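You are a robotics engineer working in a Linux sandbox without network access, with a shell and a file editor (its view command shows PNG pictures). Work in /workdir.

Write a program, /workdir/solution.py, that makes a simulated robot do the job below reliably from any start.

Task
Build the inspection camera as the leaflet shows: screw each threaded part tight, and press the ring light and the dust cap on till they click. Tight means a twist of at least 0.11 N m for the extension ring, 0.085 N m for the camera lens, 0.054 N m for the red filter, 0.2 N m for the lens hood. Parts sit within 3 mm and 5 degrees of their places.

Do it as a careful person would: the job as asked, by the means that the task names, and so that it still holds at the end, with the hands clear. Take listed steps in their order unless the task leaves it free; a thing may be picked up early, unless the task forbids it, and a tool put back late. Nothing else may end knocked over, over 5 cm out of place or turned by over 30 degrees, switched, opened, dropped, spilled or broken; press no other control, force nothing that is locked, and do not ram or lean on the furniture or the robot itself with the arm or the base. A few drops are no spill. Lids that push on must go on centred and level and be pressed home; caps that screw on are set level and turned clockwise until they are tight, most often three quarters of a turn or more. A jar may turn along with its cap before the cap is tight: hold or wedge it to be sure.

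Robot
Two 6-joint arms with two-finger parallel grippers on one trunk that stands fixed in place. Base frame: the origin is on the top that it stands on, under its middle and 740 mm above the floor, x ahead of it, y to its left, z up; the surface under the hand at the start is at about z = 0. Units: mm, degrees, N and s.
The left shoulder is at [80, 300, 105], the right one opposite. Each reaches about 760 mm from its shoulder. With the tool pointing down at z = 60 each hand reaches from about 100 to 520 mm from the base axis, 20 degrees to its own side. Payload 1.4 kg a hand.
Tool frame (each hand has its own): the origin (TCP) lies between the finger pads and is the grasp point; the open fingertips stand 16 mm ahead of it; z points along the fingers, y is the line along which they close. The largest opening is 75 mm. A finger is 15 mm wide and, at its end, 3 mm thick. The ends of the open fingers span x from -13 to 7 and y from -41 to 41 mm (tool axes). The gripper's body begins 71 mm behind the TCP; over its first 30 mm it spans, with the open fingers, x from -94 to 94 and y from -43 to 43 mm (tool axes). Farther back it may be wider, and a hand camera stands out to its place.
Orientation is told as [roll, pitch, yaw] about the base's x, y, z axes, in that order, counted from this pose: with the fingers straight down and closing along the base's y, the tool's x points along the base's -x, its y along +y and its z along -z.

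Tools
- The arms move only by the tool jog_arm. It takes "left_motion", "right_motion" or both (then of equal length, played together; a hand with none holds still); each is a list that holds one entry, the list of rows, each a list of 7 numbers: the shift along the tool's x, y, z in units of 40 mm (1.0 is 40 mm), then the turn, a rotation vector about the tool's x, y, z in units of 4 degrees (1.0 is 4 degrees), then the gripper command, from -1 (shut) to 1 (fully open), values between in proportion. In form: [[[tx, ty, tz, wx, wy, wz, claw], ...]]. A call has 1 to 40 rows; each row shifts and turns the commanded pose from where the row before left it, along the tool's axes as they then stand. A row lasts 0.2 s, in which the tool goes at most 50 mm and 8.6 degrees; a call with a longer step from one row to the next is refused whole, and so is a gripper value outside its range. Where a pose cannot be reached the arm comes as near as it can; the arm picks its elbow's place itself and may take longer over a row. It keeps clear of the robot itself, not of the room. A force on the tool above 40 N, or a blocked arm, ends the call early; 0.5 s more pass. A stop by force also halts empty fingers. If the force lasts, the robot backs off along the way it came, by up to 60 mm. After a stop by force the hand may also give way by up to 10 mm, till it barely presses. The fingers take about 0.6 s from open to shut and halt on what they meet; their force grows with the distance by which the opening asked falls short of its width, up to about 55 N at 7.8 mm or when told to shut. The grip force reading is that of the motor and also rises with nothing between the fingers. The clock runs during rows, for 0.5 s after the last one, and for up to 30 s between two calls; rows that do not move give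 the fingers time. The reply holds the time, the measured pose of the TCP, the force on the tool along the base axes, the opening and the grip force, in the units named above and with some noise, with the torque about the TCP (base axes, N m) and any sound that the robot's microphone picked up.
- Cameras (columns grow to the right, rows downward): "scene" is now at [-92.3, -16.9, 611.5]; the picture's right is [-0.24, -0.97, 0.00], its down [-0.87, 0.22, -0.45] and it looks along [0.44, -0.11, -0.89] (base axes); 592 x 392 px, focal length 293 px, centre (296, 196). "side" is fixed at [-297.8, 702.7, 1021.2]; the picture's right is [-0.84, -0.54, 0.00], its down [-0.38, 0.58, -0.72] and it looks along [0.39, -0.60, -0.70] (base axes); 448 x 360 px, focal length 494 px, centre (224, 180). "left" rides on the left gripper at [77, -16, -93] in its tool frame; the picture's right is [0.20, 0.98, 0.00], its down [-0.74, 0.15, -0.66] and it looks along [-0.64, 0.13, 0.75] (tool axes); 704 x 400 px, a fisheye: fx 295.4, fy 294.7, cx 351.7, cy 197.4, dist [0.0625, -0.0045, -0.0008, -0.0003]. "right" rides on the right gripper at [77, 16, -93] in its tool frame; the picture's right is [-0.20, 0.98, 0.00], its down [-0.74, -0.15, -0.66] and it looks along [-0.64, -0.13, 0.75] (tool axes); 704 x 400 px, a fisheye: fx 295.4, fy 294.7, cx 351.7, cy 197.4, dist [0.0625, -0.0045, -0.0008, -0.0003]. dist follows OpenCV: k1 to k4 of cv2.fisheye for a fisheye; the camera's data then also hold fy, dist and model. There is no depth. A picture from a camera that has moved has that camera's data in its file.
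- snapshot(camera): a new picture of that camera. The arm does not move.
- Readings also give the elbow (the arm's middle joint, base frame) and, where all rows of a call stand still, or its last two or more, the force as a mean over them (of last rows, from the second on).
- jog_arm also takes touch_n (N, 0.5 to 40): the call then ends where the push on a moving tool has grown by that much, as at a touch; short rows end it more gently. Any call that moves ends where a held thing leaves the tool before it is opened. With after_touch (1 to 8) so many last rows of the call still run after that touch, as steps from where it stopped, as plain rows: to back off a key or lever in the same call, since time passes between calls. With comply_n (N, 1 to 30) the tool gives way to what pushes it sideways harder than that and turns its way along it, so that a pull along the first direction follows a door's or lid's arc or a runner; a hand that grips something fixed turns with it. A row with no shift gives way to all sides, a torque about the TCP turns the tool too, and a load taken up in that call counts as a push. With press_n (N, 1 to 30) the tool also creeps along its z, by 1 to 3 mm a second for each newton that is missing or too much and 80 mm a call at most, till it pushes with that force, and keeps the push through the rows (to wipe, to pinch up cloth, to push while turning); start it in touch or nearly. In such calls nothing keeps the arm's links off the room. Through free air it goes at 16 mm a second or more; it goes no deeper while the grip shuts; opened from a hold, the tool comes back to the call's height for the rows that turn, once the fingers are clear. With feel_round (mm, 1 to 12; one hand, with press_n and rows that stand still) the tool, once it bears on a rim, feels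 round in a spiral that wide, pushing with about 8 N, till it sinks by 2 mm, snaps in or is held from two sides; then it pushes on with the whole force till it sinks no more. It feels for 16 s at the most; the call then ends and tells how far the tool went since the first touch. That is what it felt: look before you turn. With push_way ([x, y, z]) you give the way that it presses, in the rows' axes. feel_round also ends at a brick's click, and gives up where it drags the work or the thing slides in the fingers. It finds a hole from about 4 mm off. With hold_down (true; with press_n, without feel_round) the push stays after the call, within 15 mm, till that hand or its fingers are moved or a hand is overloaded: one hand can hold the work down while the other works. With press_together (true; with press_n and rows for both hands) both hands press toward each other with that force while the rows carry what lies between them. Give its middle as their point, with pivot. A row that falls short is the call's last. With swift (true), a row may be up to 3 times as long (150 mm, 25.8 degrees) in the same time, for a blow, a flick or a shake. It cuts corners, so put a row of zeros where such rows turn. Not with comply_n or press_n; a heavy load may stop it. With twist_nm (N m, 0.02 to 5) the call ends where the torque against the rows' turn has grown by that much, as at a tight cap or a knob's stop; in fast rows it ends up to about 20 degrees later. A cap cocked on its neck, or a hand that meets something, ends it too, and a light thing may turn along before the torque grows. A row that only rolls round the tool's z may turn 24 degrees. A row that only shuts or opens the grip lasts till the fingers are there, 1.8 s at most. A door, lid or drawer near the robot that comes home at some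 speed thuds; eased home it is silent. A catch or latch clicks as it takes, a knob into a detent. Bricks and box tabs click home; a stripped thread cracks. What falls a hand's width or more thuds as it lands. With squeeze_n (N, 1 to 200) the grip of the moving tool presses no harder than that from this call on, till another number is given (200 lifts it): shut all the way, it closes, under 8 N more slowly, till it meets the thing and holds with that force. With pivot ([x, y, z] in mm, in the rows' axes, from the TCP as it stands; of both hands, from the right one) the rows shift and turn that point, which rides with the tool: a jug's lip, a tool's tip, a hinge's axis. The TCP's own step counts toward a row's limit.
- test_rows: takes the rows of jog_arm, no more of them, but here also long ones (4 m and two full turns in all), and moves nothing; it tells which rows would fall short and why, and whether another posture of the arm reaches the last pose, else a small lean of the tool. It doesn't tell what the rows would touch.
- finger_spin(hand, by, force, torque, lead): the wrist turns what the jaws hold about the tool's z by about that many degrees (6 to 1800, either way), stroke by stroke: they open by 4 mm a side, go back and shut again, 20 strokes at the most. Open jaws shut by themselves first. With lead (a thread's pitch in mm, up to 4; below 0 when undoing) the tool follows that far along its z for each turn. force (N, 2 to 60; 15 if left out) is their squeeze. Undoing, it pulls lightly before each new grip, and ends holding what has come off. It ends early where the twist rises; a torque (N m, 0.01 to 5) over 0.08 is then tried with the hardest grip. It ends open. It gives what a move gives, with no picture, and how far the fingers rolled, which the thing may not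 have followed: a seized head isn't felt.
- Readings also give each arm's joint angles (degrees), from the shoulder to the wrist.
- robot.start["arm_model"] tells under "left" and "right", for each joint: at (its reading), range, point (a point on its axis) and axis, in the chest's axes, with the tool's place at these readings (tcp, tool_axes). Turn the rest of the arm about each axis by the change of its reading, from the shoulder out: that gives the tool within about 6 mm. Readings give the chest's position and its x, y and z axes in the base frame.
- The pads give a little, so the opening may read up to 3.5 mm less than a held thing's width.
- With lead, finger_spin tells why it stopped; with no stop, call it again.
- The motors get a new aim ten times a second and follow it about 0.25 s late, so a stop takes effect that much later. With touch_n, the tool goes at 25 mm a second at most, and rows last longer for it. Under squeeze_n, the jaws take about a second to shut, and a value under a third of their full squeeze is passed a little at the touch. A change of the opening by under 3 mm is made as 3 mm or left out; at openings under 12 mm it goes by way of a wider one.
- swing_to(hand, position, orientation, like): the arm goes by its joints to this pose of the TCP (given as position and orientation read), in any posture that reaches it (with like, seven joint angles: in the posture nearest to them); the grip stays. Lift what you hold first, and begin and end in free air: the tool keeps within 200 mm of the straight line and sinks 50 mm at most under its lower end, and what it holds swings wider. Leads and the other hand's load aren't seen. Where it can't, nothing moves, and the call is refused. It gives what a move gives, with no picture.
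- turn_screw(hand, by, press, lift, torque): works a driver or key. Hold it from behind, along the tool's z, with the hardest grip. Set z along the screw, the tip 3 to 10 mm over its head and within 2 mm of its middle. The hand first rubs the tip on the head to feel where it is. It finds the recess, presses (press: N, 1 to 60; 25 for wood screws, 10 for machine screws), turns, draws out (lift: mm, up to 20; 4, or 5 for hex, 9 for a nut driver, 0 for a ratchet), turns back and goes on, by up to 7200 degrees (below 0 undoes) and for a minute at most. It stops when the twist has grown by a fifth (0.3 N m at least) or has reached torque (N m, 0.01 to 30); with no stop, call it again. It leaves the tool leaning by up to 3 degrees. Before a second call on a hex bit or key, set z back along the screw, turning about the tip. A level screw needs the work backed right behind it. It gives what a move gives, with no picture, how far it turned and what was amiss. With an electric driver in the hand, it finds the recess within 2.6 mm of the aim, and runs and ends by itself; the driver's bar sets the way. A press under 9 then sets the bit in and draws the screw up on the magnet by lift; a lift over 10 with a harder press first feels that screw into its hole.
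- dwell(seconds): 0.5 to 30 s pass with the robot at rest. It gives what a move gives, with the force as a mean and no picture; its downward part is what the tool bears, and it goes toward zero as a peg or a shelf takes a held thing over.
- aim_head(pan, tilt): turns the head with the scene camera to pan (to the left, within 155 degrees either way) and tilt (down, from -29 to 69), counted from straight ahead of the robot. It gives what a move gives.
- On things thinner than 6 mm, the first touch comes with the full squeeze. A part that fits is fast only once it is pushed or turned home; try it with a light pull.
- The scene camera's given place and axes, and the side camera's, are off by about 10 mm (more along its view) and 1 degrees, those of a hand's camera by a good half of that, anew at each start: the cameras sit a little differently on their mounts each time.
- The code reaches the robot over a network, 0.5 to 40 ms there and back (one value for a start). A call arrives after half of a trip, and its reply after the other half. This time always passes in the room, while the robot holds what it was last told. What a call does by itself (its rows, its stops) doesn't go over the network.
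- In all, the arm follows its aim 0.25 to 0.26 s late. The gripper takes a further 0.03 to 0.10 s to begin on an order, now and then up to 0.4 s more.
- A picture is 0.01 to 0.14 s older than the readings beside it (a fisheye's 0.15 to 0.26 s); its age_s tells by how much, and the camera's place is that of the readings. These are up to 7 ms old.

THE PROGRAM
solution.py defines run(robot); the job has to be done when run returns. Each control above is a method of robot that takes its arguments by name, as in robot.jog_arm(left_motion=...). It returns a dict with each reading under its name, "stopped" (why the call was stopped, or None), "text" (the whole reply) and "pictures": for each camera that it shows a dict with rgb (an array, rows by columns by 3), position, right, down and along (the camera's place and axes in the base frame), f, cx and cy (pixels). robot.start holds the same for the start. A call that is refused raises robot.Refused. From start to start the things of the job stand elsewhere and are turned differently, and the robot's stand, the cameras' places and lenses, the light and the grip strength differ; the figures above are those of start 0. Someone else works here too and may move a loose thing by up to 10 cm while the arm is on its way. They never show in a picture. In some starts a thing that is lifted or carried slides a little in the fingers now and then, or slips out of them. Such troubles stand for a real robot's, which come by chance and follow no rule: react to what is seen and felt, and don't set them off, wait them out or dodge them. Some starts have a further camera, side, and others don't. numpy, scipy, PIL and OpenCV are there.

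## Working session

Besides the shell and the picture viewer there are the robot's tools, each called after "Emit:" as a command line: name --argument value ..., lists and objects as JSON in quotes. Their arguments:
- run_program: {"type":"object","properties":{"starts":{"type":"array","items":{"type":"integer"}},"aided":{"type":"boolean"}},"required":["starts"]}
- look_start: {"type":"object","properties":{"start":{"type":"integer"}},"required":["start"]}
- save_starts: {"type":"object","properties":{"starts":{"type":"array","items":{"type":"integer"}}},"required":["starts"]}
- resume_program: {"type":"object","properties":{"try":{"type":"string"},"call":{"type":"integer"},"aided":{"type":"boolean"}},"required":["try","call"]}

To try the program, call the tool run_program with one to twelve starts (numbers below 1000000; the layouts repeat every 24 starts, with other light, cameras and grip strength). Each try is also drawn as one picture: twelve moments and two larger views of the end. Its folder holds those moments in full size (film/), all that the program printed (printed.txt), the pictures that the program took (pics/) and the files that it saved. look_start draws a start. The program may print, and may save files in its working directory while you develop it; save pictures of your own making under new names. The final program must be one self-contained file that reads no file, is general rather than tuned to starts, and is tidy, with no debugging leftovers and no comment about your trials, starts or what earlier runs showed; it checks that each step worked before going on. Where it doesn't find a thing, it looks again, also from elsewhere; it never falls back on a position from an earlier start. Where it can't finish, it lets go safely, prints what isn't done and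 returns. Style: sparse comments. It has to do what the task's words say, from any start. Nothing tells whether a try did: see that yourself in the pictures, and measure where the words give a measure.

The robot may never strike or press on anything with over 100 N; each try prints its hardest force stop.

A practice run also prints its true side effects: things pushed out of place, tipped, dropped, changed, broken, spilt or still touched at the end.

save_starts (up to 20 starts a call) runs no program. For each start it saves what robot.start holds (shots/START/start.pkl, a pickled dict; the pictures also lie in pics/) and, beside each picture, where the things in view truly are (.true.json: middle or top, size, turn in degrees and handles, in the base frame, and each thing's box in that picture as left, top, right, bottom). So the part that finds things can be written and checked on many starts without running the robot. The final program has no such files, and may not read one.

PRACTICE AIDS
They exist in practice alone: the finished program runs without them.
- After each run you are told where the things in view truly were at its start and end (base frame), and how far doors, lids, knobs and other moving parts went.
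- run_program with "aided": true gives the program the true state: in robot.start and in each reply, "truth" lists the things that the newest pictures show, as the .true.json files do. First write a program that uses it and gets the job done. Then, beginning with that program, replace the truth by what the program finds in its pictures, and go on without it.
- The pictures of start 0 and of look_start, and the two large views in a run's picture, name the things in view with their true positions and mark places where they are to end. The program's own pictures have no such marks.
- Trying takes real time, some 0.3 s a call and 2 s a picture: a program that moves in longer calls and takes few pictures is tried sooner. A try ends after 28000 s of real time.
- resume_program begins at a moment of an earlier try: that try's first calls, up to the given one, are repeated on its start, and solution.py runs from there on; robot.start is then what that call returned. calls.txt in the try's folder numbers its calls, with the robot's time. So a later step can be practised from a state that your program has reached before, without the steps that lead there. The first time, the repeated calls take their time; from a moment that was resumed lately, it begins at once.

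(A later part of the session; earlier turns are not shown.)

```bash
cd /workdir && ls && wc -l src/*.py && cat mk.sh e9.py devlog.py
```

```text
an1.py
ba.py
base0.py
batch.py
cal.py
common.py
dev1.py
dev2.py
dev3.py
devlog.py
devseed.py
dump.py
dv.sh
e1.py
e10.py
e11.py
e2.py
e3.py
e4.py
e5.py
e5lib.py
e6.py
e7.py
e8.py
e9.py
ed.py
es.py
fingerfit.py
fingerfit2.py
fits.pkl
fm.py
fv.py
geofit.py
jl.py
kin.py
kin0.py
kinfit.py
kinfit2.py
lay.py
mk.sh
mktrace.py
mont.py
mounts.pkl
o1
o2
p1.py
pics
pnp.pkl
replay.py
runs
sets
shadow.py
shots
showfit.py
solution.py
src
start0
t1.py
t2.py
t_col.py
t_ekf.py
t_spot.py
tr.py
traces
tstat.py
v
  127 src/a_geometry.py
  196 src/b_vision.py
  111 src/c_parts.py
   80 src/d_belief.py
   79 src/d_spotting.py
  189 src/e_arm.py
  214 src/f_bench.py
   96 src/g_paths.py
  227 src/h_hands.py
  276 src/j_job.py
 1595 total
#!/bin/bash
cd /workdir; cat src/[a-z]_*.py devlog.py "$@" > solution.py; python3 -c "import ast;ast.parse(open('/workdir/solution.py').read())"
def main(robot):
    job=Job(robot);job.build()
    robot.snapshot(camera='scene');log('END',tru(*PARTS))

# ---- development only
import pickle
np.set_printoptions(precision=2,suppress=True,linewidth=220)
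STD=('stopped','text','time','chest position','chest axes','head pan, tilt','truth','pictures','arm_model','taken')
REC=None
def fmt(x):
    if isinstance(x,(float,np.floating)): return '%.2f'%x
    if isinstance(x,np.ndarray): return '['+' '.join('%.2f'%v for v in x.ravel())+']'
    return str(x)
LINES=[]
def log(*a): LINES.append(' '.join(['c%d'%len(REC.log) if REC else '']+[fmt(x) for x in a]))
def log_fit(picture,part,model,fit,taken,belief):
    if REC is None: return
    uv=picture.project(apply(fit.pose,model(fit.pose).points))
    e=[e for e in REC.log if e['call']=='snapshot'][-1]
    e.setdefault('fits',[]).append(dict(name=part.name,uv=uv[picture.shows(uv)].astype(np.float32),support=fit.support,count=fit.count,taken=taken,surprise=getattr(belief,'surprise',0),pose=fit.pose))
class Rec:
    def __init__(s,robot):
        s._r=robot;s.start=robot.start;s.Refused=robot.Refused;s.log=[];s.tag='';s.truth={t['name']:t for t in robot.start.get('truth') or []}
    def __getattr__(s,n):
        f=getattr(s._r,n)
        def g(**k):
            try: r=f(**k)
            except s.Refused as e:
                s.log.append(dict(call=n,args=k,tag=s.tag,r={}));log('REFUSED',n,e);raise
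            q=dict(r);q['pictures']={c:{**{k:v for k,v in p.items() if k!='rgb'},'png':cv2.imencode('.png',np.asarray(p['rgb'],np.uint8))[1]} for c,p in r.get('pictures',{}).items()}
            s.log.append(dict(call=n,args=k,tag=s.tag,r=q))
            for t in r.get('truth') or []: s.truth[t['name']]=t
            extra={k:v for k,v in r.items() if k not in STD and not k.startswith(('left_','right_')) and 'allow a turn' not in k}
            if (extra or r.get('stopped')) and n!='test_rows': log('  !',n,(r.get('stopped') or '')[:110],{k:v for k,v in extra.items() if not k.startswith('stopped')} or '')
            return r
        return g
    def save(s): open('dev.txt','w').write('\n'.join(LINES)+'\n');pickle.dump(dict(start=s.start,log=s.log),open('log.pkl','wb'))
def true_pose(t):
    c=np.array(t['centre'],float);R=rz(t['yaw'])
    if t['name']=='camera body': c=c-4.5*R[:,1]
    return pose([c[0],c[1],t['foot_top_z'][0]],R)
def tru(*parts):
    return ' | '.join('%s %s y%d t%d'%(p.name.split()[-1],'%.0f,%.0f,%.0f'%tuple(true_pose(t)[:3,3]),t['yaw'],t['tilt']) for p in parts for t in [REC.truth.get(p.name)] if t)
def run(robot):
    global REC
    REC=Rec(robot)
    try: main(REC)
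    except Exception:
        import traceback;log('CRASH',traceback.format_exc());print('CRASH')
    finally: REC.save()
def st(job,arm,part,tag):
    r=arm.reply;h=arm.hand
    foot=(arm.tool()@job.belief.pose(part)) if arm.holding else arm.tool()
    a,b=(true_pose(REC.truth[p.name])[:3,3] if p.name in REC.truth else np.zeros(3) for p in(part,BODY));g=lambda p,k:REC.truth.get(p.name,{}).get(k,0)
    log(tag,'[%.1f %.1f %.1f]'%tuple(foot[:3,3]-job.place_of(BODY)),'r%.0f'%arm.stance()[0],'F%.0f'%r.get(h+'_mean force',r[h+'_ft_force'])[2],'T',r[h+'_ft_torque'][2],'true %.0f,%.0f,%.0f'%tuple(a-b),'t%d y%d | %.0f,%.0f y%d'%(g(part,'tilt'),wrap(g(part,'yaw')-g(BODY,'yaw')),b[0],b[1],g(BODY,'yaw')))
```

```bash
cd /workdir && cat src/a_geometry.py src/b_vision.py src/c_parts.py
```

```text
"""Builds the inspection camera that the leaflet shows. Units: mm, degrees, N and N m."""
import re
from dataclasses import dataclass
from functools import partial
from itertools import islice

import cv2
import numpy as np
from scipy.linalg import block_diag
from scipy.spatial.transform import Rotation

UP = np.array([0.0, 0.0, 1.0])
DOWN = np.diag([-1.0, 1.0, -1.0])
SIDE = {'left': 1.0, 'right': -1.0}
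JOINT_LOW = np.array([-148.0, -88, 20, -88, 2, -118])
JOINT_HIGH = np.array([173.0, 118, 175, 88, 178, 118])
WRIST = np.array([-44.0, 0.0, -166.3])


# ---------------------------------------------------------------- geometry

def rx(angle):
    c, s = np.cos(np.radians(angle)), np.sin(np.radians(angle))
    return np.array([[1, 0, 0], [0, c, -s], [0, s, c]])


def ry(angle):
    c, s = np.cos(np.radians(angle)), np.sin(np.radians(angle))
    return np.array([[c, 0, s], [0, 1, 0], [-s, 0, c]])


def rz(angle):
    c, s = np.cos(np.radians(angle)), np.sin(np.radians(angle))
    return np.array([[c, -s, 0], [s, c, 0], [0, 0, 1]])


def rotation(vector):
    return cv2.Rodrigues(np.radians(np.array(vector, float)))[0]


def rotation_vector(matrix):
    return Rotation.from_matrix(matrix).as_rotvec(degrees=True)


def pose(position=(0, 0, 0), axes=np.eye(3)):
    T = np.eye(4)
    T[:3, :3], T[:3, 3] = axes, position
    return T


def nudge(six):
    return pose(six[:3], rotation(six[3:6]))


def inverse(T):
    return pose(-T[:3, :3].T @ T[:3, 3], T[:3, :3].T)


def apply(T, points):
    return np.asarray(points) @ T[:3, :3].T + T[:3, 3]


def length(vectors):
    return np.linalg.norm(vectors, axis=-1)


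def unit(vectors):
    return vectors / np.maximum(length(vectors), 1e-9)[..., None]


def heading(vector):
    return np.degrees(np.arctan2(vector[1], vector[0]))


def wrap(angle, period=360.0):
    return (angle + period / 2) % period - period / 2


def tilt(T):
    return np.degrees(np.arccos(min(1.0, abs(T[2, 2]))))


# ---------------------------------------------------------------- kinematics

def linkage(hand, q):
    """Tool pose, and a point on and the direction of each joint axis."""
    s = SIDE[hand]
    p, R = np.array([60, 300 * s, 105.0]), rz(-s * q[0])
    points, axes = [p], [-s * UP]
    for link, angle in (([20, 0, 0], q[1]), ([0, 0, 264], q[2] - 90), ([245, 0, 60], q[3] - 90)):
        p = p + R @ link
        points.append(p)
        axes.append(R[:, 1])
        R = R @ ry(angle)
    p = p + R @ [0, 0, -74]
    R = R @ rx(s * (q[4] - 90))
    points += [p, p]
    axes += [s * R[:, 0], s * R[:, 2]]
    R = R @ rz(s * q[5]) @ DOWN
    return pose(p - R @ WRIST, R), np.array(points), np.array(axes)


def forward(hand, q):
    return linkage(hand, q)[0]


def joints_for(hand, T):
    """Joint angles that put the tool at T; the elbow is left straight where T is too far."""
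    s = SIDE[hand]
    w = apply(T, WRIST) - [60, 300 * s, 105]
    M = rz(-heading(w)) @ T[:3, :3] @ DOWN
    pitch, lean, roll = np.degrees([np.arctan2(M[0, 2], M[2, 2]), np.arcsin(-M[1, 2]),
                                    np.arctan2(M[1, 0], M[1, 1])])
    v = np.array([length(w[:2]) - 20, 0, w[2]]) + ry(pitch) @ [0, 0, 74]
    a, b, d = 264.0, np.hypot(245, 60), length(v)
    at_shoulder = np.arccos(np.clip((a * a + d * d - b * b) / (2 * a * d), -1, 1))
    at_elbow = np.arccos(np.clip((a * a + b * b - d * d) / (2 * a * b), -1, 1))
    shoulder = np.degrees(np.arctan2(v[0], v[2]) - at_shoulder)
    elbow = 180 - np.degrees(at_elbow - np.arctan2(60, 245))
    return np.array([-s * heading(w), shoulder, elbow, pitch - shoulder - elbow + 180,
                     90 + s * lean, s * roll])


def joint_room(q):
    return min((q - JOINT_LOW).min(), (JOINT_HIGH - q).min())


# ---------------------------------------------------------------- pictures

CHANNELS = {'yellow': (0.5, 0.5, -1), 'red': (1, -0.5, -0.5), 'blue': (0, -1.4, 1.4),
            'pale': (1, 0, 0), 'dark': (0, -0.6, -0.4), 'grey': (1.6, -0.8, -0.4)}


class Picture:
    def __init__(self, data):
        self.rgb = np.asarray(data['rgb'], np.float32)
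        self.focal = np.array([data['f'], data.get('fy', data['f'])])
        self.centre = np.array([data['cx'], data['cy']])
        self.dist = data.get('dist') if data.get('model') == 'fisheye' else None
        axes = np.column_stack([data['right'], data['down'], data['along']])
        self.given = pose(data['position'], Rotation.from_matrix(axes).as_matrix())
        self.usable = np.zeros(self.rgb.shape[:2], np.uint8)
        self.usable[4:-4, 4:-4] = 1
        if self.dist is not None:
            rows, columns = np.indices(self.usable.shape)
            self.usable[np.hypot(columns - self.centre[0], rows - self.centre[1]) > 1.12 * data['f']] = 0
        self.channels = {}

    def project(self, points):
        """Pixels of points given in the camera's frame."""
        xy, z = points[..., :2], points[..., 2:]
        if self.dist is None:
            return xy / np.maximum(z, 1.0) * self.focal + self.centre
        r = np.maximum(length(xy), 1e-9)[..., None]
        angle = np.arctan2(r, z)
        angle = angle * np.polyval([*self.dist[::-1], 1], angle * angle)
        return xy / r * angle * self.focal + self.centre

    def channel(self, name):
        if name not in self.channels:
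            self.channels[name] = cv2.GaussianBlur(self.rgb @ np.float32(CHANNELS[name]), (0, 0), 0.8)
        return self.channels[name]

    def sample(self, names, pixels):
        """Values at pixels[i, j], taken from the channel names[i]."""
        values = np.zeros(pixels.shape[:2], np.float32)
        for name in set(names):
            values[names == name] = cv2.remap(self.channel(name), pixels[names == name].astype(np.float32),
                                              None, cv2.INTER_CUBIC, borderMode=cv2.BORDER_REPLICATE)
        return values

    def shows(self, pixels):
        height, width = self.usable.shape
        index = np.rint(pixels).astype(int)
        return self.usable[index[..., 1].clip(0, height - 1), index[..., 0].clip(0, width - 1)] > 0


class Outline:
    """Points on a thing's edges, each with its tangent and the side on which its channel falls."""

    def __init__(self, pieces):
        self.points = np.vstack([p[0] for p in pieces])
        self.tangents, self.falls = (np.vstack([np.broadcast_to(p[k], p[0].shape) for p in pieces])
                                     for k in (1, 2))
        self.channels, self.owners = (np.concatenate([np.full(len(p[0]), p[k]) for p in pieces]) for k in (3, -1))
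        self.warps = block_diag(*(np.vander(np.linspace(-0.7, 0.7, len(p[0])), 3) for p in pieces))

    def keep(self, chosen):
        for name, values in vars(self).items():
            setattr(self, name, values[chosen])

    def drawn(self, picture, T):
        """Pixels and their normals, which point to the falling side."""
        pixels, ahead, aside = (picture.project(apply(T, self.points + 0.1 * step))
                                for step in (0, self.tangents, self.falls))
        normals = unit((ahead - pixels)[:, ::-1] * [1, -1])
        return pixels, normals * np.sign(((aside - pixels) * normals).sum(1))[:, None]


def line(start, end, falls, channel, spacing=1.2):
    start, end = np.array(start, float), np.array(end, float)
    count = max(1, int(length(end - start) / spacing))
    return start + np.outer((np.arange(count) + 0.5) / count, end - start), unit(end - start), falls, channel


def circle(eye, radius, z, arc, outward, channel):
    """The 'near' or 'far' arc of a circle about z as seen from eye, or 'all' of it."""
    graze = np.arccos(min(1.0, radius / max(length(eye[:2]), 1e-6)))
    start, end = {'near': (-graze, graze), 'far': (graze, 2 * np.pi - graze), 'all': (0, 2 * np.pi)}[arc]
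    count = max(1, int((end - start) * radius / 1.2))
    angles = np.radians(heading(eye)) + start + (end - start) * (np.arange(count) + 0.5) / count
    radial = np.column_stack([np.cos(angles), np.sin(angles), np.zeros(count)])
    return radial * radius + z * UP, np.cross(UP, radial), radial * outward, channel


def flanks(eye, radius, bottom, top, channel):
    graze = np.degrees(np.arccos(min(1.0, radius / max(length(eye[:2]), 1e-6))))
    radials = [rz(heading(eye) + side * graze)[:, 0] for side in (-1, 1)]
    return [line(r * radius + bottom * UP, r * radius + top * UP, r, channel) for r in radials]


def box(eye, half, top, corner, channel):
    """Silhouette of a square block with rounded upright edges."""
    pieces = []
    for k in range(4):
        out, along = rz(90 * k)[:, 0], rz(90 * k)[:, 1]
        facing = eye @ out > half
        middle = out * half + (0.7 if facing else top) * UP
        pieces.append(line(middle - along * (half - 4), middle + along * (half - 4), out, channel))
        if facing != (eye @ along > half):
            foot = (out + along) * (half - corner)
            across = unit(np.cross(UP, eye - foot))
            across = across * np.sign(across @ foot)
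            foot = foot + across * corner
            pieces.append(line(foot + 3 * UP, foot + (top - 3) * UP, across, channel))
    return pieces


def behind_tube(points, eye, tube, margin):
    """Which points an upright tube (inner, outer, bottom, top) hides from eye, all in the tube's frame."""
    inner, outer, bottom, top = np.add(tube, margin * np.array([-1, 1, -1, 1]))
    ray = eye - points
    enters, leaves = np.sort([np.clip((z - points[:, 2]) / ray[:, 2], 0, 1) for z in (bottom, top)], axis=0)
    nearest = -(points[:, :2] * ray[:, :2]).sum(1) / np.maximum((ray[:, :2] ** 2).sum(1), 1e-9)
    radii = [length(points[:, :2] + along[:, None] * ray[:, :2])
             for along in (enters, leaves, np.clip(nearest, enters, leaves))]
    return (leaves > enters) & (np.min(radii, axis=0) < outer) & (np.max(radii, axis=0) > inner)


def find_edges(picture, outline, T, span):
    """Nearest strong edge across each outline point: its pixel, normal and strength."""
    pixels, normals = outline.drawn(picture, T)
    steps = np.arange(-span - 1, span + 1.01, 0.5)
    profile = picture.sample(outline.channels, pixels[:, None] + steps[:, None] * normals[:, None])
    fall = profile[:, :-2] - profile[:, 2:]
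    before, here, after = fall[:, :-2], fall[:, 1:-1], fall[:, 2:]
    peaks = here * ((here >= before) & (here > after))
    best = np.arange(len(pixels)), np.argmax(peaks * np.exp(-0.5 * (steps[2:-2] / span) ** 2), 1)
    bend = np.maximum(2 * here[best] - before[best] - after[best], 1e-6)
    shift = steps[2:-2][best[1]] + np.clip(0.25 * (after[best] - before[best]) / bend, -0.25, 0.25)
    return pixels + shift[:, None] * normals, normals, np.maximum(peaks[best], 0)


class Fit:
    """Pose of a thing in a camera's frame, from its edges. model(T) gives its outline at T."""

    def __init__(self, picture, model, guess, covariance, spans=(6, 6, 5, 4, 3, 2, 2)):
        self.pose, self.unbiased, self.support, self.count = guess, guess, 0.0, 0
        self.information = np.zeros((6, 6))
        prior, moved = np.linalg.inv(covariance), np.zeros(6)
        for span in spans:
            outline = model(self.pose)
            outline.keep(picture.shows(picture.project(apply(self.pose, outline.points))))
            self.count = len(outline.points)
            if self.count < 15:
                self.support = 0.0
                return
            edges, normals, strength = find_edges(picture, outline, self.pose, span)

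            def misses(T):
                return ((edges - picture.project(apply(T, outline.points))) * normals).sum(1)

            miss = misses(self.pose)
            slopes = np.column_stack([(miss - misses(self.pose @ nudge(d * 0.01))) / 0.01 for d in np.eye(6)])
            # Whole edges can be off together, by blur and by errors in the part's sizes.
            shared = np.hstack([outline.warps * np.hypot(0.25, 0.15 * picture.focal[0] / length(self.pose[:3, 3])),
                                0.3 * normals])
            step = np.zeros(6)
            for _ in range(4):
                weight = np.clip(strength / 8, 0, 1) ** 2 / (1 + ((miss - slopes @ step) / (0.5 * span)) ** 2) ** 2
                weight = weight[:, None] / 0.7 ** 2
                absorbed = np.linalg.solve(np.eye(shared.shape[1]) + shared.T @ (weight * shared), shared.T @ (weight * slopes))
                gain = (weight * (slopes - shared @ absorbed)).T
                self.information = gain @ slopes
                step = np.linalg.solve(self.information + prior, gain @ miss - prior @ moved)
            self.pose, moved = self.pose @ nudge(step), moved + step
            self.support = np.mean((np.abs(misses(self.pose)) < 1.2) & (strength > 2.5))
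        self.unbiased = self.pose @ nudge(np.linalg.solve(self.information + prior / 10, prior @ moved))


def search(picture, model, guess, covariance, yaws=(0,)):
    """Best match among the likeliest poses for each shift of a thing in the picture."""
    def middle(six):
        return picture.project(apply(guess @ nudge(six), centre))

    centre = model(guess).points.mean(0)
    slopes = np.column_stack([middle(d / 2) - middle(-d / 2) for d in np.eye(6)])
    precision = np.linalg.inv(slopes @ covariance @ slopes.T)
    shifts = np.mgrid[-90:91:2, -90:91:2].reshape(2, -1).T
    shifts = shifts[((shifts @ precision) * shifts).sum(1) < 3.5 ** 2]
    likeliest, matches = covariance @ slopes.T @ precision, []
    for yaw in yaws:
        turned = pose(axes=rz(yaw))
        outline = model(guess @ turned)
        outline.keep(slice(None, None, max(1, len(outline.points) // 60)))
        pixels, normals = (a[:, None] for a in outline.drawn(picture, guess @ turned))
        pixels = pixels + sum(shift[:, None] * (outline.drawn(picture, guess @ nudge(six) @ turned)[0][:, None] - pixels)
                              for shift, six in zip(shifts.T, likeliest.T))
        inner, outer = (picture.sample(outline.channels, pixels + k * normals) for k in (-2, 2))
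        scores = (np.tanh((inner - outer) / 20) * picture.shows(pixels)).mean(0)
        matches.append((scores.max(), guess @ nudge(likeliest @ shifts[scores.argmax()]) @ turned))
    return max(matches, key=lambda match: match[0])[1]


# ---------------------------------------------------------------- the parts

@dataclass(eq=False)
class Part:
    name: str
    radius: float
    height: float
    grip: float         # height of the fingertips over its foot
    seat: float         # height of its foot in the finished camera
    edges: tuple        # (arc, radius, z, outward, channel) or ('flanks', radius, bottom, top, channel)
    tubes: tuple        # (inner, outer, bottom, top)
    twist: float = 0.0
    clicks: bool = False

    @property
    def width(self):
        return 2 * (self.radius if self is BODY else self.tubes[-1][1])

    @property
    def reach(self):
        return self.radius * (1.42 if self is BODY else 1)

    def pieces(self, eye):
        found = []
        for kind, radius, z, more, channel in self.edges:
            if kind == 'box':
                found += box(eye, radius, z, more, channel)
            elif kind == 'flanks':
                found += flanks(eye, radius, z, more, channel)
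            else:
                found.append(circle(eye, radius, z, kind, more, channel))
        return found


BODY = Part('camera body', 28, 48, 27, 0,
            (('box', 27.3, 40.4, 2, 'blue'), ('far', 18, 47.5, -1, 'blue'),
             ('near', 17.9, 47.3, 1, 'pale'), ('near', 13.2, 47.4, -1, 'pale')),
            ((13.5, 18, 41, 48),))
EXTENSION = Part('extension ring', 15.5, 16, 6.5, 44,
                 (('far', 15.5, 15.6, 1, 'yellow'), ('near', 14.9, 3.3, 1, 'yellow'), ('flanks', 15.6, 5, 15, 'yellow')),
                 ((12.5, 15.5, 4, 16),), twist=0.11)
LENS = Part('camera lens', 16, 38, 20, 56.2,
            (('far', 15.9, 37.3, 1, 'dark'), ('near', 15.9, 4.6, 1, 'dark'), ('flanks', 16.3, 6, 30, 'dark')),
            ((-1, 16, 4, 38),), twist=0.085)
FILTER = Part('red filter', 16, 12, 5, 91,
              (('far', 16, 12, 1, 'red'), ('near', 16, 3.4, 1, 'red'), ('flanks', 16, 4, 11, 'red'),
               ('near', 16.2, 10.7, 1, 'red')),
              ((-1, 16, 3, 12),), twist=0.054)
LIGHT = Part('ring light', 27, 58, 14, 42,
             (('far', 26.7, 58, 1, 'grey'), ('near', 26.9, 57.9, 1, 'grey'), ('near', 25.2, 57.7, -1, 'pale'),
              ('far', 25.1, 57, -1, 'pale'), ('far', 19.2, 51.9, 1, 'pale')),
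             ((18, 27, 0, 52), (25.2, 27, 52, 57)), clicks=True)
DIFFUSER = Part('diffuser ring', 24.4, 12, 6.5, 94,
                (('far', 24.4, 11.8, 1, 'pale'), ('near', 24.3, 0.3, 1, 'pale'), ('flanks', 24.2, 1, 11, 'pale'),
                 ('near', 17.6, 11.9, -1, 'pale')),
                ((17.6, 24.4, 0, 12),))
HOOD = Part('lens hood', 29, 21, 7, 93.1,
            (('far', 29.3, 20.4, 1, 'dark'), ('near', 29, 0, 1, 'dark'), ('flanks', 29.5, 1, 20, 'dark'),
             ('near', 21.9, 20, -1, 'dark')),
            ((21.9, 29, 0, 20.4),), twist=0.2)
CAP = Part('dust cap', 26, 20, 8.5, 110.2,
           (('far', 26, 6.5, 1, 'yellow'), ('near', 25.9, 5.2, 1, 'yellow')),
           ((-1, 21, 0, 5), (-1, 26, 5, 7), (-1, 11, 7, 20)), clicks=True)
PARTS = (BODY, EXTENSION, LENS, FILTER, LIGHT, DIFFUSER, HOOD, CAP)

FINGERTIP = 16.7
FINGER_EDGE = np.array([[7.24, 20.25, -41.22], [7.27, 7.58, -10.72], [7.32, 2.68, 16.94], [6.6, 0.13, 16.65],
                        [-3.57, 0.05, 16.6], [-16.29, 0.11, 2.87], [-24.38, 0.62, -6.12], [-40.29, 0.06, -18.31]])
FINGER_ROOT = np.array([[-94, 0, -65], [8, 0, -70], [8, 32, -70], [8, 28, -58]])
MOUNT = {'left': (77.55, -16.17, -93.14, -34.35, -27.95, 74.69),
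         'right': (77.52, 16.06, -93.26, -29.49, -36.24, 96.81)}


def on_finger(points, opening, side):
    return (points + [0, opening / 2, 0]) * [1, side, 1]


def finger_outline(opening):
    pieces = []
    for side in (-1, 1):
        corners = on_finger(FINGER_EDGE, opening, side)
        for k, falls in enumerate([(0, side, 0)] * 2 + [(1, 0, 1)] + [(0, -side, 0)] * 4):
            pieces.append(line(corners[k], corners[k + 1], np.array(falls), 'dark'))
    return Outline(pieces)


def mask_fingers(picture, mount, opening):
    for side in (-1, 1):
        corners = on_finger(np.vstack([FINGER_EDGE, FINGER_ROOT]), opening, side)
        border = np.vstack([np.linspace(a, b, 5) for a, b in zip(corners, np.roll(corners, -1, 0))])
        pixels = np.rint(picture.project(apply(inverse(mount), border))).astype(np.int32)
        cv2.fillPoly(picture.usable, [pixels], 0)
        cv2.polylines(picture.usable, [pixels], True, 0, 9)
    picture.usable[305:] = 0


def stack_outline(stack, T, blockers=(), ignoring=None):
    """Visible edges of {part: height} on one axis at T; blockers are other [(part, pose)] in view."""
    eye = inverse(T)[:3, 3]
    pieces = [(points + height * UP, *rest, part.name) for part, height in stack.items() if part is not ignoring
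              for points, *rest in part.pieces(eye - height * UP)]
    outline = Outline(pieces)
    for part, at in [(part, T @ pose(height * UP)) for part, height in stack.items()] + list(blockers):
        points, own = apply(inverse(at) @ T, outline.points), outline.owners == part.name
        hidden = np.zeros(len(points), bool)
        for tube in part.tubes + ((-1, 38, 0, 41),) * (part is BODY and part not in stack):
            for chosen, margin in ((own, -0.8), (~own, 1.3 if part in stack else 2)):
                hidden[chosen] |= behind_tube(points[chosen], inverse(at)[:3, 3], tube, margin)
        outline.keep(~hidden)
    return outline
```

```bash
cd /workdir && cat src/d_belief.py src/d_spotting.py src/e_arm.py
```

```text
# ---------------------------------------------------------------- estimation

def gap(a, b):
    """The nudge that takes pose a to pose b."""
    T = inverse(a) @ b
    return np.r_[T[:3, 3], np.degrees(cv2.Rodrigues(T[:3, :3])[0].ravel())]


class Belief:
    """Kalman filter over unknowns of six numbers each: a small change of a reference pose."""

    def __init__(self):
        self.slots, self.references = {}, {}
        self.mean, self.covariance = np.zeros(0), np.zeros((0, 0))

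    def reset(self, key, spread, reference=np.eye(4), mean=0.0):
        if key not in self.slots:
            self.slots[key] = np.arange(6) + len(self.mean)
            self.mean, self.covariance = np.pad(self.mean, (0, 6)), np.pad(self.covariance, (0, 6))
        self.references[key] = reference
        self.forget(key, np.ones(6), mean, spread)

    def forget(self, key, share, mean, spread):
        slot = self.slots[key]
        self.mean[slot] += share * (mean - self.mean[slot])
        self.covariance[slot] *= (1 - share)[:, None]
        self.covariance[:, slot] *= 1 - share
        self.loosen(key, np.sqrt(1 - (1 - share) ** 2) * spread)

    def loosen(self, key, spread):
        self.covariance[self.slots[key], self.slots[key]] += np.square(spread)

    def numbers(self, key):
        return self.mean[self.slots[key]]

    def pose(self, key):
        return self.references[key] @ nudge(self.numbers(key))

    def slopes(self, function, keys):
        value, slopes = function(), np.zeros((6, len(self.mean)))
        for index in np.concatenate([self.slots[key] for key in keys]):
            self.mean[index] += 0.01
            slopes[:, index] = gap(value, function()) / 0.01
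            self.mean[index] -= 0.01
        return value, slopes

    def doubt(self, function, keys):
        slopes = self.slopes(function, keys)[1]
        return slopes @ self.covariance @ slopes.T

    def derive(self, key, function, keys, kept, spread):
        """Makes key the pose that function gives; kept says which of its errors carry over."""
        value, slopes = self.slopes(function, keys)
        change = np.eye(len(self.mean))
        change[self.slots[key]] = slopes * np.array(kept)[:, None]
        self.covariance = change @ self.covariance @ change.T
        self.references[key], self.mean[self.slots[key]] = value, 0.0
        self.loosen(key, spread)

    def observe(self, function, keys, seen, information, gate=30.0):
        """Takes in a sighting of the pose that function gives, unless it is too surprising."""
        before = self.mean.copy()
        for _ in range(3):
            value, slopes = self.slopes(function, keys)
            miss = slopes @ (self.mean - before) - gap(seen, value)
            trust = np.linalg.solve(np.eye(6) + information @ slopes @ self.covariance @ slopes.T, information)
            gain = self.covariance @ slopes.T @ trust
            step = before + gain @ miss - self.mean
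            self.mean = self.mean + step
            if np.abs(step).max() < 0.3:
                break
        self.surprise = miss @ trust @ miss
        if self.surprise > gate:
            self.mean = before
            return False
        self.covariance = self.covariance - gain @ slopes @ self.covariance
        self.covariance = (self.covariance + self.covariance.T) / 2
        return True


# ---------------------------------------------------------------- spotting things on the mat

TABLE = np.stack(np.meshgrid(np.arange(-110, 570, 2.0), np.arange(-570, 500, 2.0), 0.0, indexing='ij'), -1)[:, :, 0]
# Each part from above: the least score, a height, the radius of bare mat round it, and rings (inner, outer, colour).
RINGS = {BODY: (0.1, 28, 62, (10, 32, 'blue')),
         EXTENSION: (0.25, 10, 25, (11, 15, 'yellow')),
         CAP: (0.4, 7, 34, (0, 14, 'yellow'), (18, 23, 'yellow')),
         FILTER: (0.18, 9, 25, (12, 15, 'red')),
         DIFFUSER: (0.5, 10, 34, (18, 23, 'white'), (0, 10, 'mat')),
         HOOD: (0.42, 15, 40, (23, 28, 'dark'), (0, 10, 'mat')),
         LIGHT: (0.35, 57, 34, (0, 14, 'dim'), (20, 26, 'grey')),
         LENS: (0.4, 20, 35, (7, 14, 'dark'))}


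def colour_maps(picture):
    rgb = cv2.GaussianBlur(picture.rgb, (0, 0), 0.5) + 4
    red, blue = rgb[..., 0] / rgb[..., 1], rgb[..., 2] / rgb[..., 1]
    teal = (np.abs(red - 0.72) < 0.14) & (np.abs(blue - 0.97) < 0.14)
    rgb = rgb / (np.median(rgb[teal], 0) if teal.any() else 255)
    red, light, blue = rgb[..., 0] / rgb[..., 1], rgb[..., 1], rgb[..., 2] / rgb[..., 1]

    def ramp(values, start, end):
        return np.clip((values - start) / (end - start), 0, 1).astype(np.float32)

    plain = ramp(np.abs(blue - 1), 0.3, 0.17)
    mat = ramp(np.abs(red - 1), 0.22, 0.12) * plain * ramp(light, 0.25, 0.4)
    grey = ramp(red, 1.08, 1.2) * ramp(red, 1.8, 1.6) * plain
    return {'mat': mat, 'dark': ramp(light, 0.85, 0.6) * (1 - mat) * ramp(red, 2.0, 1.7) * ramp(blue, 2.0, 1.5),
            'dim': ramp(light, 0.8, 0.55), 'grey': grey * ramp(light, 0.4, 0.65), 'white': grey * ramp(light, 1.0, 1.3),
            'yellow': ramp(blue, 0.8, 0.6) * ramp(red, 1.2, 1.4), 'blue': ramp(blue, 1.2, 1.45),
            'red': ramp(red, 1.6, 2.2) * ramp(blue, 0.65, 0.85)}


def from_above(colour, picture, camera, height):
    pixels = picture.project(apply(inverse(camera), TABLE + height * UP)).astype(np.float32)
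    return cv2.remap(colour * picture.usable, pixels, None, cv2.INTER_LINEAR)


def share(plan, kernel):
    return np.maximum(cv2.filter2D(plan, -1, (kernel / kernel.sum()).astype(np.float32)), 0)


def spot(colours, picture, camera, part, weights):
    """The place on the table that looks most like part, or None."""
    least, height, bare, *rings = RINGS[part]
    radius = 2 * np.hypot(*np.mgrid[-33:34, -33:34])
    score = weights * share(from_above(colours['mat'], picture, camera, height), np.abs(radius - bare) <= 3) ** 3
    for inner, outer, colour in rings:
        score = score * share(from_above(colours[colour], picture, camera, height), (radius >= inner) & (radius <= outer))
    log('spot', part.name, score.max() / weights.max())
    return TABLE[np.unravel_index(score.argmax(), score.shape)] if score.max() > least else None


def drum(place, radius, height):
    return np.array([place + rz(angle) @ [radius, 0, z] for angle in range(0, 360, 20) for z in (0, height)])


def paint_out(colours, picture, camera, points, kept=0.0):
    """Makes the picture show bare mat where these points are."""
    points = apply(inverse(camera), points)
    if points[:, 2].min() > 5:
        hull = cv2.convexHull(np.rint(picture.project(points)).astype(np.int32))
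        covered = cv2.fillConvexPoly(np.zeros_like(picture.usable), hull, 1) > 0
        for name, colour in colours.items():
            colour[covered] = 1 if name == 'mat' else kept * colour[covered]


def spot_leaflet(colours, picture, camera):
    """The middle of the leaflet's lower edge, with x pointing away from the robot."""
    mat, paper = (from_above(colours[name], picture, camera, 0) for name in ('mat', 'grey'))
    offsets, matches = 2.0 * np.moveaxis(np.mgrid[-50:51, -120:121], 0, -1), []
    for yaw in range(-15, 16, 3):
        x, y = np.moveaxis(offsets @ rz(yaw)[:2, :2], -1, 0)
        score = (share(mat, (np.abs(x + 10) < 10) & (np.abs(y) < 210)) * (TABLE[..., 0] > 340)
                 * share(paper, (np.abs(x - 10) < 10) & (np.abs(y) < 215)))
        matches.append((score.max(), pose(TABLE[np.unravel_index(score.argmax(), score.shape)], rz(yaw))))
    return max(matches, key=lambda match: match[0])


# ---------------------------------------------------------------- one arm

FRICTION = np.array([0.37, 1.17, 1.05, 1.05, 1.0, 0.85])  # degrees that a joint trails its aim
SAG = np.array([0, 0.14, 0.25, 0, 0, 0])
STIFFNESS = np.array([80, 80, 80, 10, 10, 10.0])          # N m per radian
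LAG = np.array([0.3, 0.3, 0.3, 0.75, 0.75, 0.75])         # rows
PLAY = np.array([0.19, 0.06, 0.02, 0.05, 0.1, 0.06])
DRIFT = np.array([1, 1, 1, 2, 2, 2]) * 0.003
WIDEST = 75.0
BODY_WEIGHT = 3.0


class Trouble(Exception):
    pass


class Lost(Trouble):
    def __init__(self, part):
        super().__init__(f'the {part.name} is not where it was')
        self.part = part


def read_pose(reply, hand):
    axes = Rotation.from_euler('xyz', reply[hand + '_orientation'], degrees=True).as_matrix()
    return pose(reply[hand + '_position'], axes @ DOWN)


def friction(way):
    return FRICTION * way - SAG


def between(a, b, step, turn=7.0):
    """Poses from a (left out) to b."""
    shift, spin = b[:3, 3] - a[:3, 3], gap(a, b)[3:]
    count = int(max(length(shift) / step, length(spin) / turn)) + 1
    return [pose(a[:3, 3] + shift * k / count, a[:3, :3] @ rotation(spin * k / count)) for k in range(1, count + 1)]


class Arm:
    """Moves by true tool poses; the belief holds how these differ from the readings."""

    def __init__(self, robot, belief, hand):
        self.robot, self.belief, self.hand = robot, belief, hand
        self.foot = np.array([60, 300 * SIDE[hand], 0])
        self.keys = self.offsets, self.play, self.base, self.flange, self.mount = [(hand, k) for k in range(5)]
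        belief.reset(self.offsets, [0.5, 0.6, 0.7, 2.5, 2.5, 2.5], mean=np.array([0, 0.7, 0, 0, 0, 0]))
        belief.reset(self.play, PLAY)
        belief.reset(self.base, [9, 6, 3, 0.4, 0.4, 0.1], pose(self.foot, ry(-0.65)))
        belief.reset(self.flange, [1.2, 1.2, 1.2, 0.4, 0.4, 0.4], nudge([-1.4, 0, -2, 0.2, -0.4, 0]))
        belief.reset(self.mount, [4, 4, 9, 0.6, 0.6, 0.6], nudge(MOUNT[hand]))
        start = read_pose(robot.start, hand)
        self.given_mount = inverse(start) @ Picture(robot.start['pictures'][hand]).given
        self.q, self.aim, self.width, self.holding = joints_for(hand, start), None, WIDEST, None
        self.clicked = False
        self.read(robot.start)

    def read(self, reply):
        self.reply, self.opening = reply, reply[self.hand + '_opening']
        self.clicked |= bool(re.search('snap|click', str(reply.get('heard'))))
        self.note(read_pose(reply, self.hand))

    def note(self, reading):
        q = joints_for(self.hand, reading)
        moved = np.clip((np.abs(q - self.q) - 0.06) / (2 * PLAY), 0, 1)
        way = np.sign(q - self.q) if self.aim is None else np.clip((self.aim - q) / 0.25, -1, 1)
        self.belief.forget(self.play, moved, -PLAY * way, 0.6 * PLAY)
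        self.belief.loosen(self.offsets, DRIFT * np.sqrt(length((q - self.q)[:5])))
        self.q = q

    def tool(self, q=None):
        belief = self.belief
        q = (self.q if q is None else q) + belief.numbers(self.offsets) + belief.numbers(self.play)
        return belief.pose(self.base) @ pose(-self.foot) @ forward(self.hand, q) @ belief.pose(self.flange)

    def camera(self):
        return self.tool() @ self.belief.pose(self.mount)

    def joints(self, T):
        belief = self.belief
        T = pose(self.foot) @ inverse(belief.pose(self.base)) @ T @ inverse(belief.pose(self.flange))
        return joints_for(self.hand, T) - belief.numbers(self.offsets) - belief.numbers(self.play)

    def pointing(self, position, roll, lean=0.0):
        """Tool pointing down, turned by roll from the line to the arm's foot, leaning about its closing line."""
        return pose(position, rz(heading(position - self.foot) + roll) @ DOWN @ ry(lean))

    def stance(self, T=None):
        T = self.tool() if T is None else T
        return wrap(heading(T[:3, 1]) - 90 - heading(T[:3, 3] - self.foot)), np.degrees(np.arcsin(T[2, 0]))

    def raised(self, T, rise):
        """T lifted by as much of rise as the joints allow."""
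        lifted = [pose(z * UP) @ T for z in np.arange(rise, 0, -3.0)]
        return next((high for high in lifted if joint_room(self.joints(high)) > 3.5), T)

    def jacobian(self, q, point=(0, 0, 0)):
        T, points, axes = linkage(self.hand, q + self.belief.numbers(self.offsets))
        return np.radians(np.cross(axes, apply(T, point) - points).T)

    def snapshot(self):
        picture = Picture(self.robot.snapshot(camera=self.hand)['pictures'][self.hand])
        self.note(picture.given @ inverse(self.given_mount))
        return picture

    def swing(self, q):
        T = forward(self.hand, q)
        angles = Rotation.from_matrix(T[:3, :3] @ DOWN).as_euler('xyz', degrees=True)
        reply = self.robot.swing_to(hand=self.hand, position=T[:3, 3].tolist(), orientation=angles.tolist(),
                                    like=np.insert(q, 2, 0).tolist())
        self.aim = q
        self.read(reply)

    def rows(self, poses):
        poses = [forward(self.hand, self.aim)] + poses
        return [(gap(a, b) / [40, 40, 40, 4, 4, 4]).tolist() + [2 * self.width / WIDEST - 1]
                for a, b in zip(poses, poses[1:])]

    def allows(self, way, end=()):
        """Asks whether the arm can go this way, and on through the poses of end, without meeting the robot."""
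        way = way[::-(1 + len(way) // 30)][::-1]
        rows = self.rows([forward(self.hand, self.joints(T)) for T in [*way, *end]])
        short = self.robot.test_rows(**{self.hand + '_motion': [rows]}).get(self.hand + ' hand would fall short', '')
        log('tested', len(way), len(end), short[:90])
        return all(end and int(row) <= len(way) for row in re.findall(r'\d+', short.partition('(')[0]))

    def send(self, aims, **options):
        """Runs the commanded pose through these joint angles."""
        aims, poses = np.clip(aims, JOINT_LOW + 0.3, JOINT_HIGH - 0.3), [forward(self.hand, self.aim)]
        for aim in aims:
            poses += between(poses[-1], forward(self.hand, aim), 48, 8.5)
        rows, self.aim = self.rows(poses[1:]), aims[-1]
        for first in range(0, len(rows), 40):
            self.read(self.robot.jog_arm(**{self.hand + '_motion': [rows[first:first + 40]]}, **options))
            halted = self.reply['stopped'] or any('out of reach' in key for key in self.reply)
            if halted:
                self.swing(self.q)
            if self.holding and self.opening < self.holding.width - 5:
                part, self.holding = self.holding, None
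                raise Lost(part)
            if halted:
                raise Trouble(f'the {self.hand} arm was halted')

    def pressing(self, q, force):
        """How far the aim must lie beyond q for a downward force."""
        return -np.degrees(np.degrees(self.jacobian(q)[2]) * force / 1000 / STIFFNESS)

    def follow(self, poses, push=0.0, rest=3):
        """Leads each joint by its friction and lag, so that the tool itself keeps to the poses."""
        path = np.array([self.joints(T) for T in poses])
        steps = np.diff(np.vstack([self.q, path, path[-1]]), axis=0)
        aims = path + friction(np.clip(steps[:-1] / 0.05, -1, 1)) + LAG * steps[1:]
        aims += [self.pressing(q, push - BODY_WEIGHT * (self.holding is BODY)) for q in path]
        self.send(list(aims) + [aims[-1]] * rest)

    def move(self, T, step=25.0, push=0.0):
        self.follow(between(self.tool(), T, step), push)

    def turn(self, T, centre, angle, step, push=0.0):
        """Turns the tool from T on, clockwise about the plumb line through centre."""
        angles = np.linspace(0, angle, int(abs(angle) / step) + 2)[1:]
        self.follow([pose(centre, rz(-a)) @ pose(-centre) @ T for a in angles], push)

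    def twist(self):
        return self.reply[self.hand + '_ft_torque'][2]

    def settle(self, T, point=(0, 0, FINGERTIP), across=0.7, along=1.2):
        """Brings a point of the tool to where it lies at T: the height first, then the wrist trims sideways."""
        stuck = np.zeros(6)
        for _ in range(8):
            miss = apply(T, point) - apply(self.tool(), point)
            q, change = self.q, self.joints(T) - self.q
            if abs(miss[2]) < along and np.abs(change[:3]).max() < 0.7 and abs(change[5]) < 2:
                if length(miss[:2]) < across:
                    return
                change = np.r_[0, 0, 0, np.linalg.solve(self.jacobian(q, point)[:2, 3:5], miss[:2]), 0]
            way = np.sign(change) * (np.abs(change) > 0.08)
            kick = 0.5 * (np.abs(change) < 0.6) + 0.3 * stuck
            self.send([q + change + friction(way * lead) for lead in [1 + kick] + [1 + 0.2 * stuck] * 3 + [0.5]])
            stuck = (stuck + 1) * ((self.q - q) * way < 0.3 * change * way)
        log('unsettled', miss)

    def relax(self):
        self.follow([self.tool()], rest=1)

    def grip(self, width, squeeze=200.0):
        self.width = float(min(width, WIDEST))
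        self.send([self.aim] * 2, squeeze_n=float(squeeze))
```

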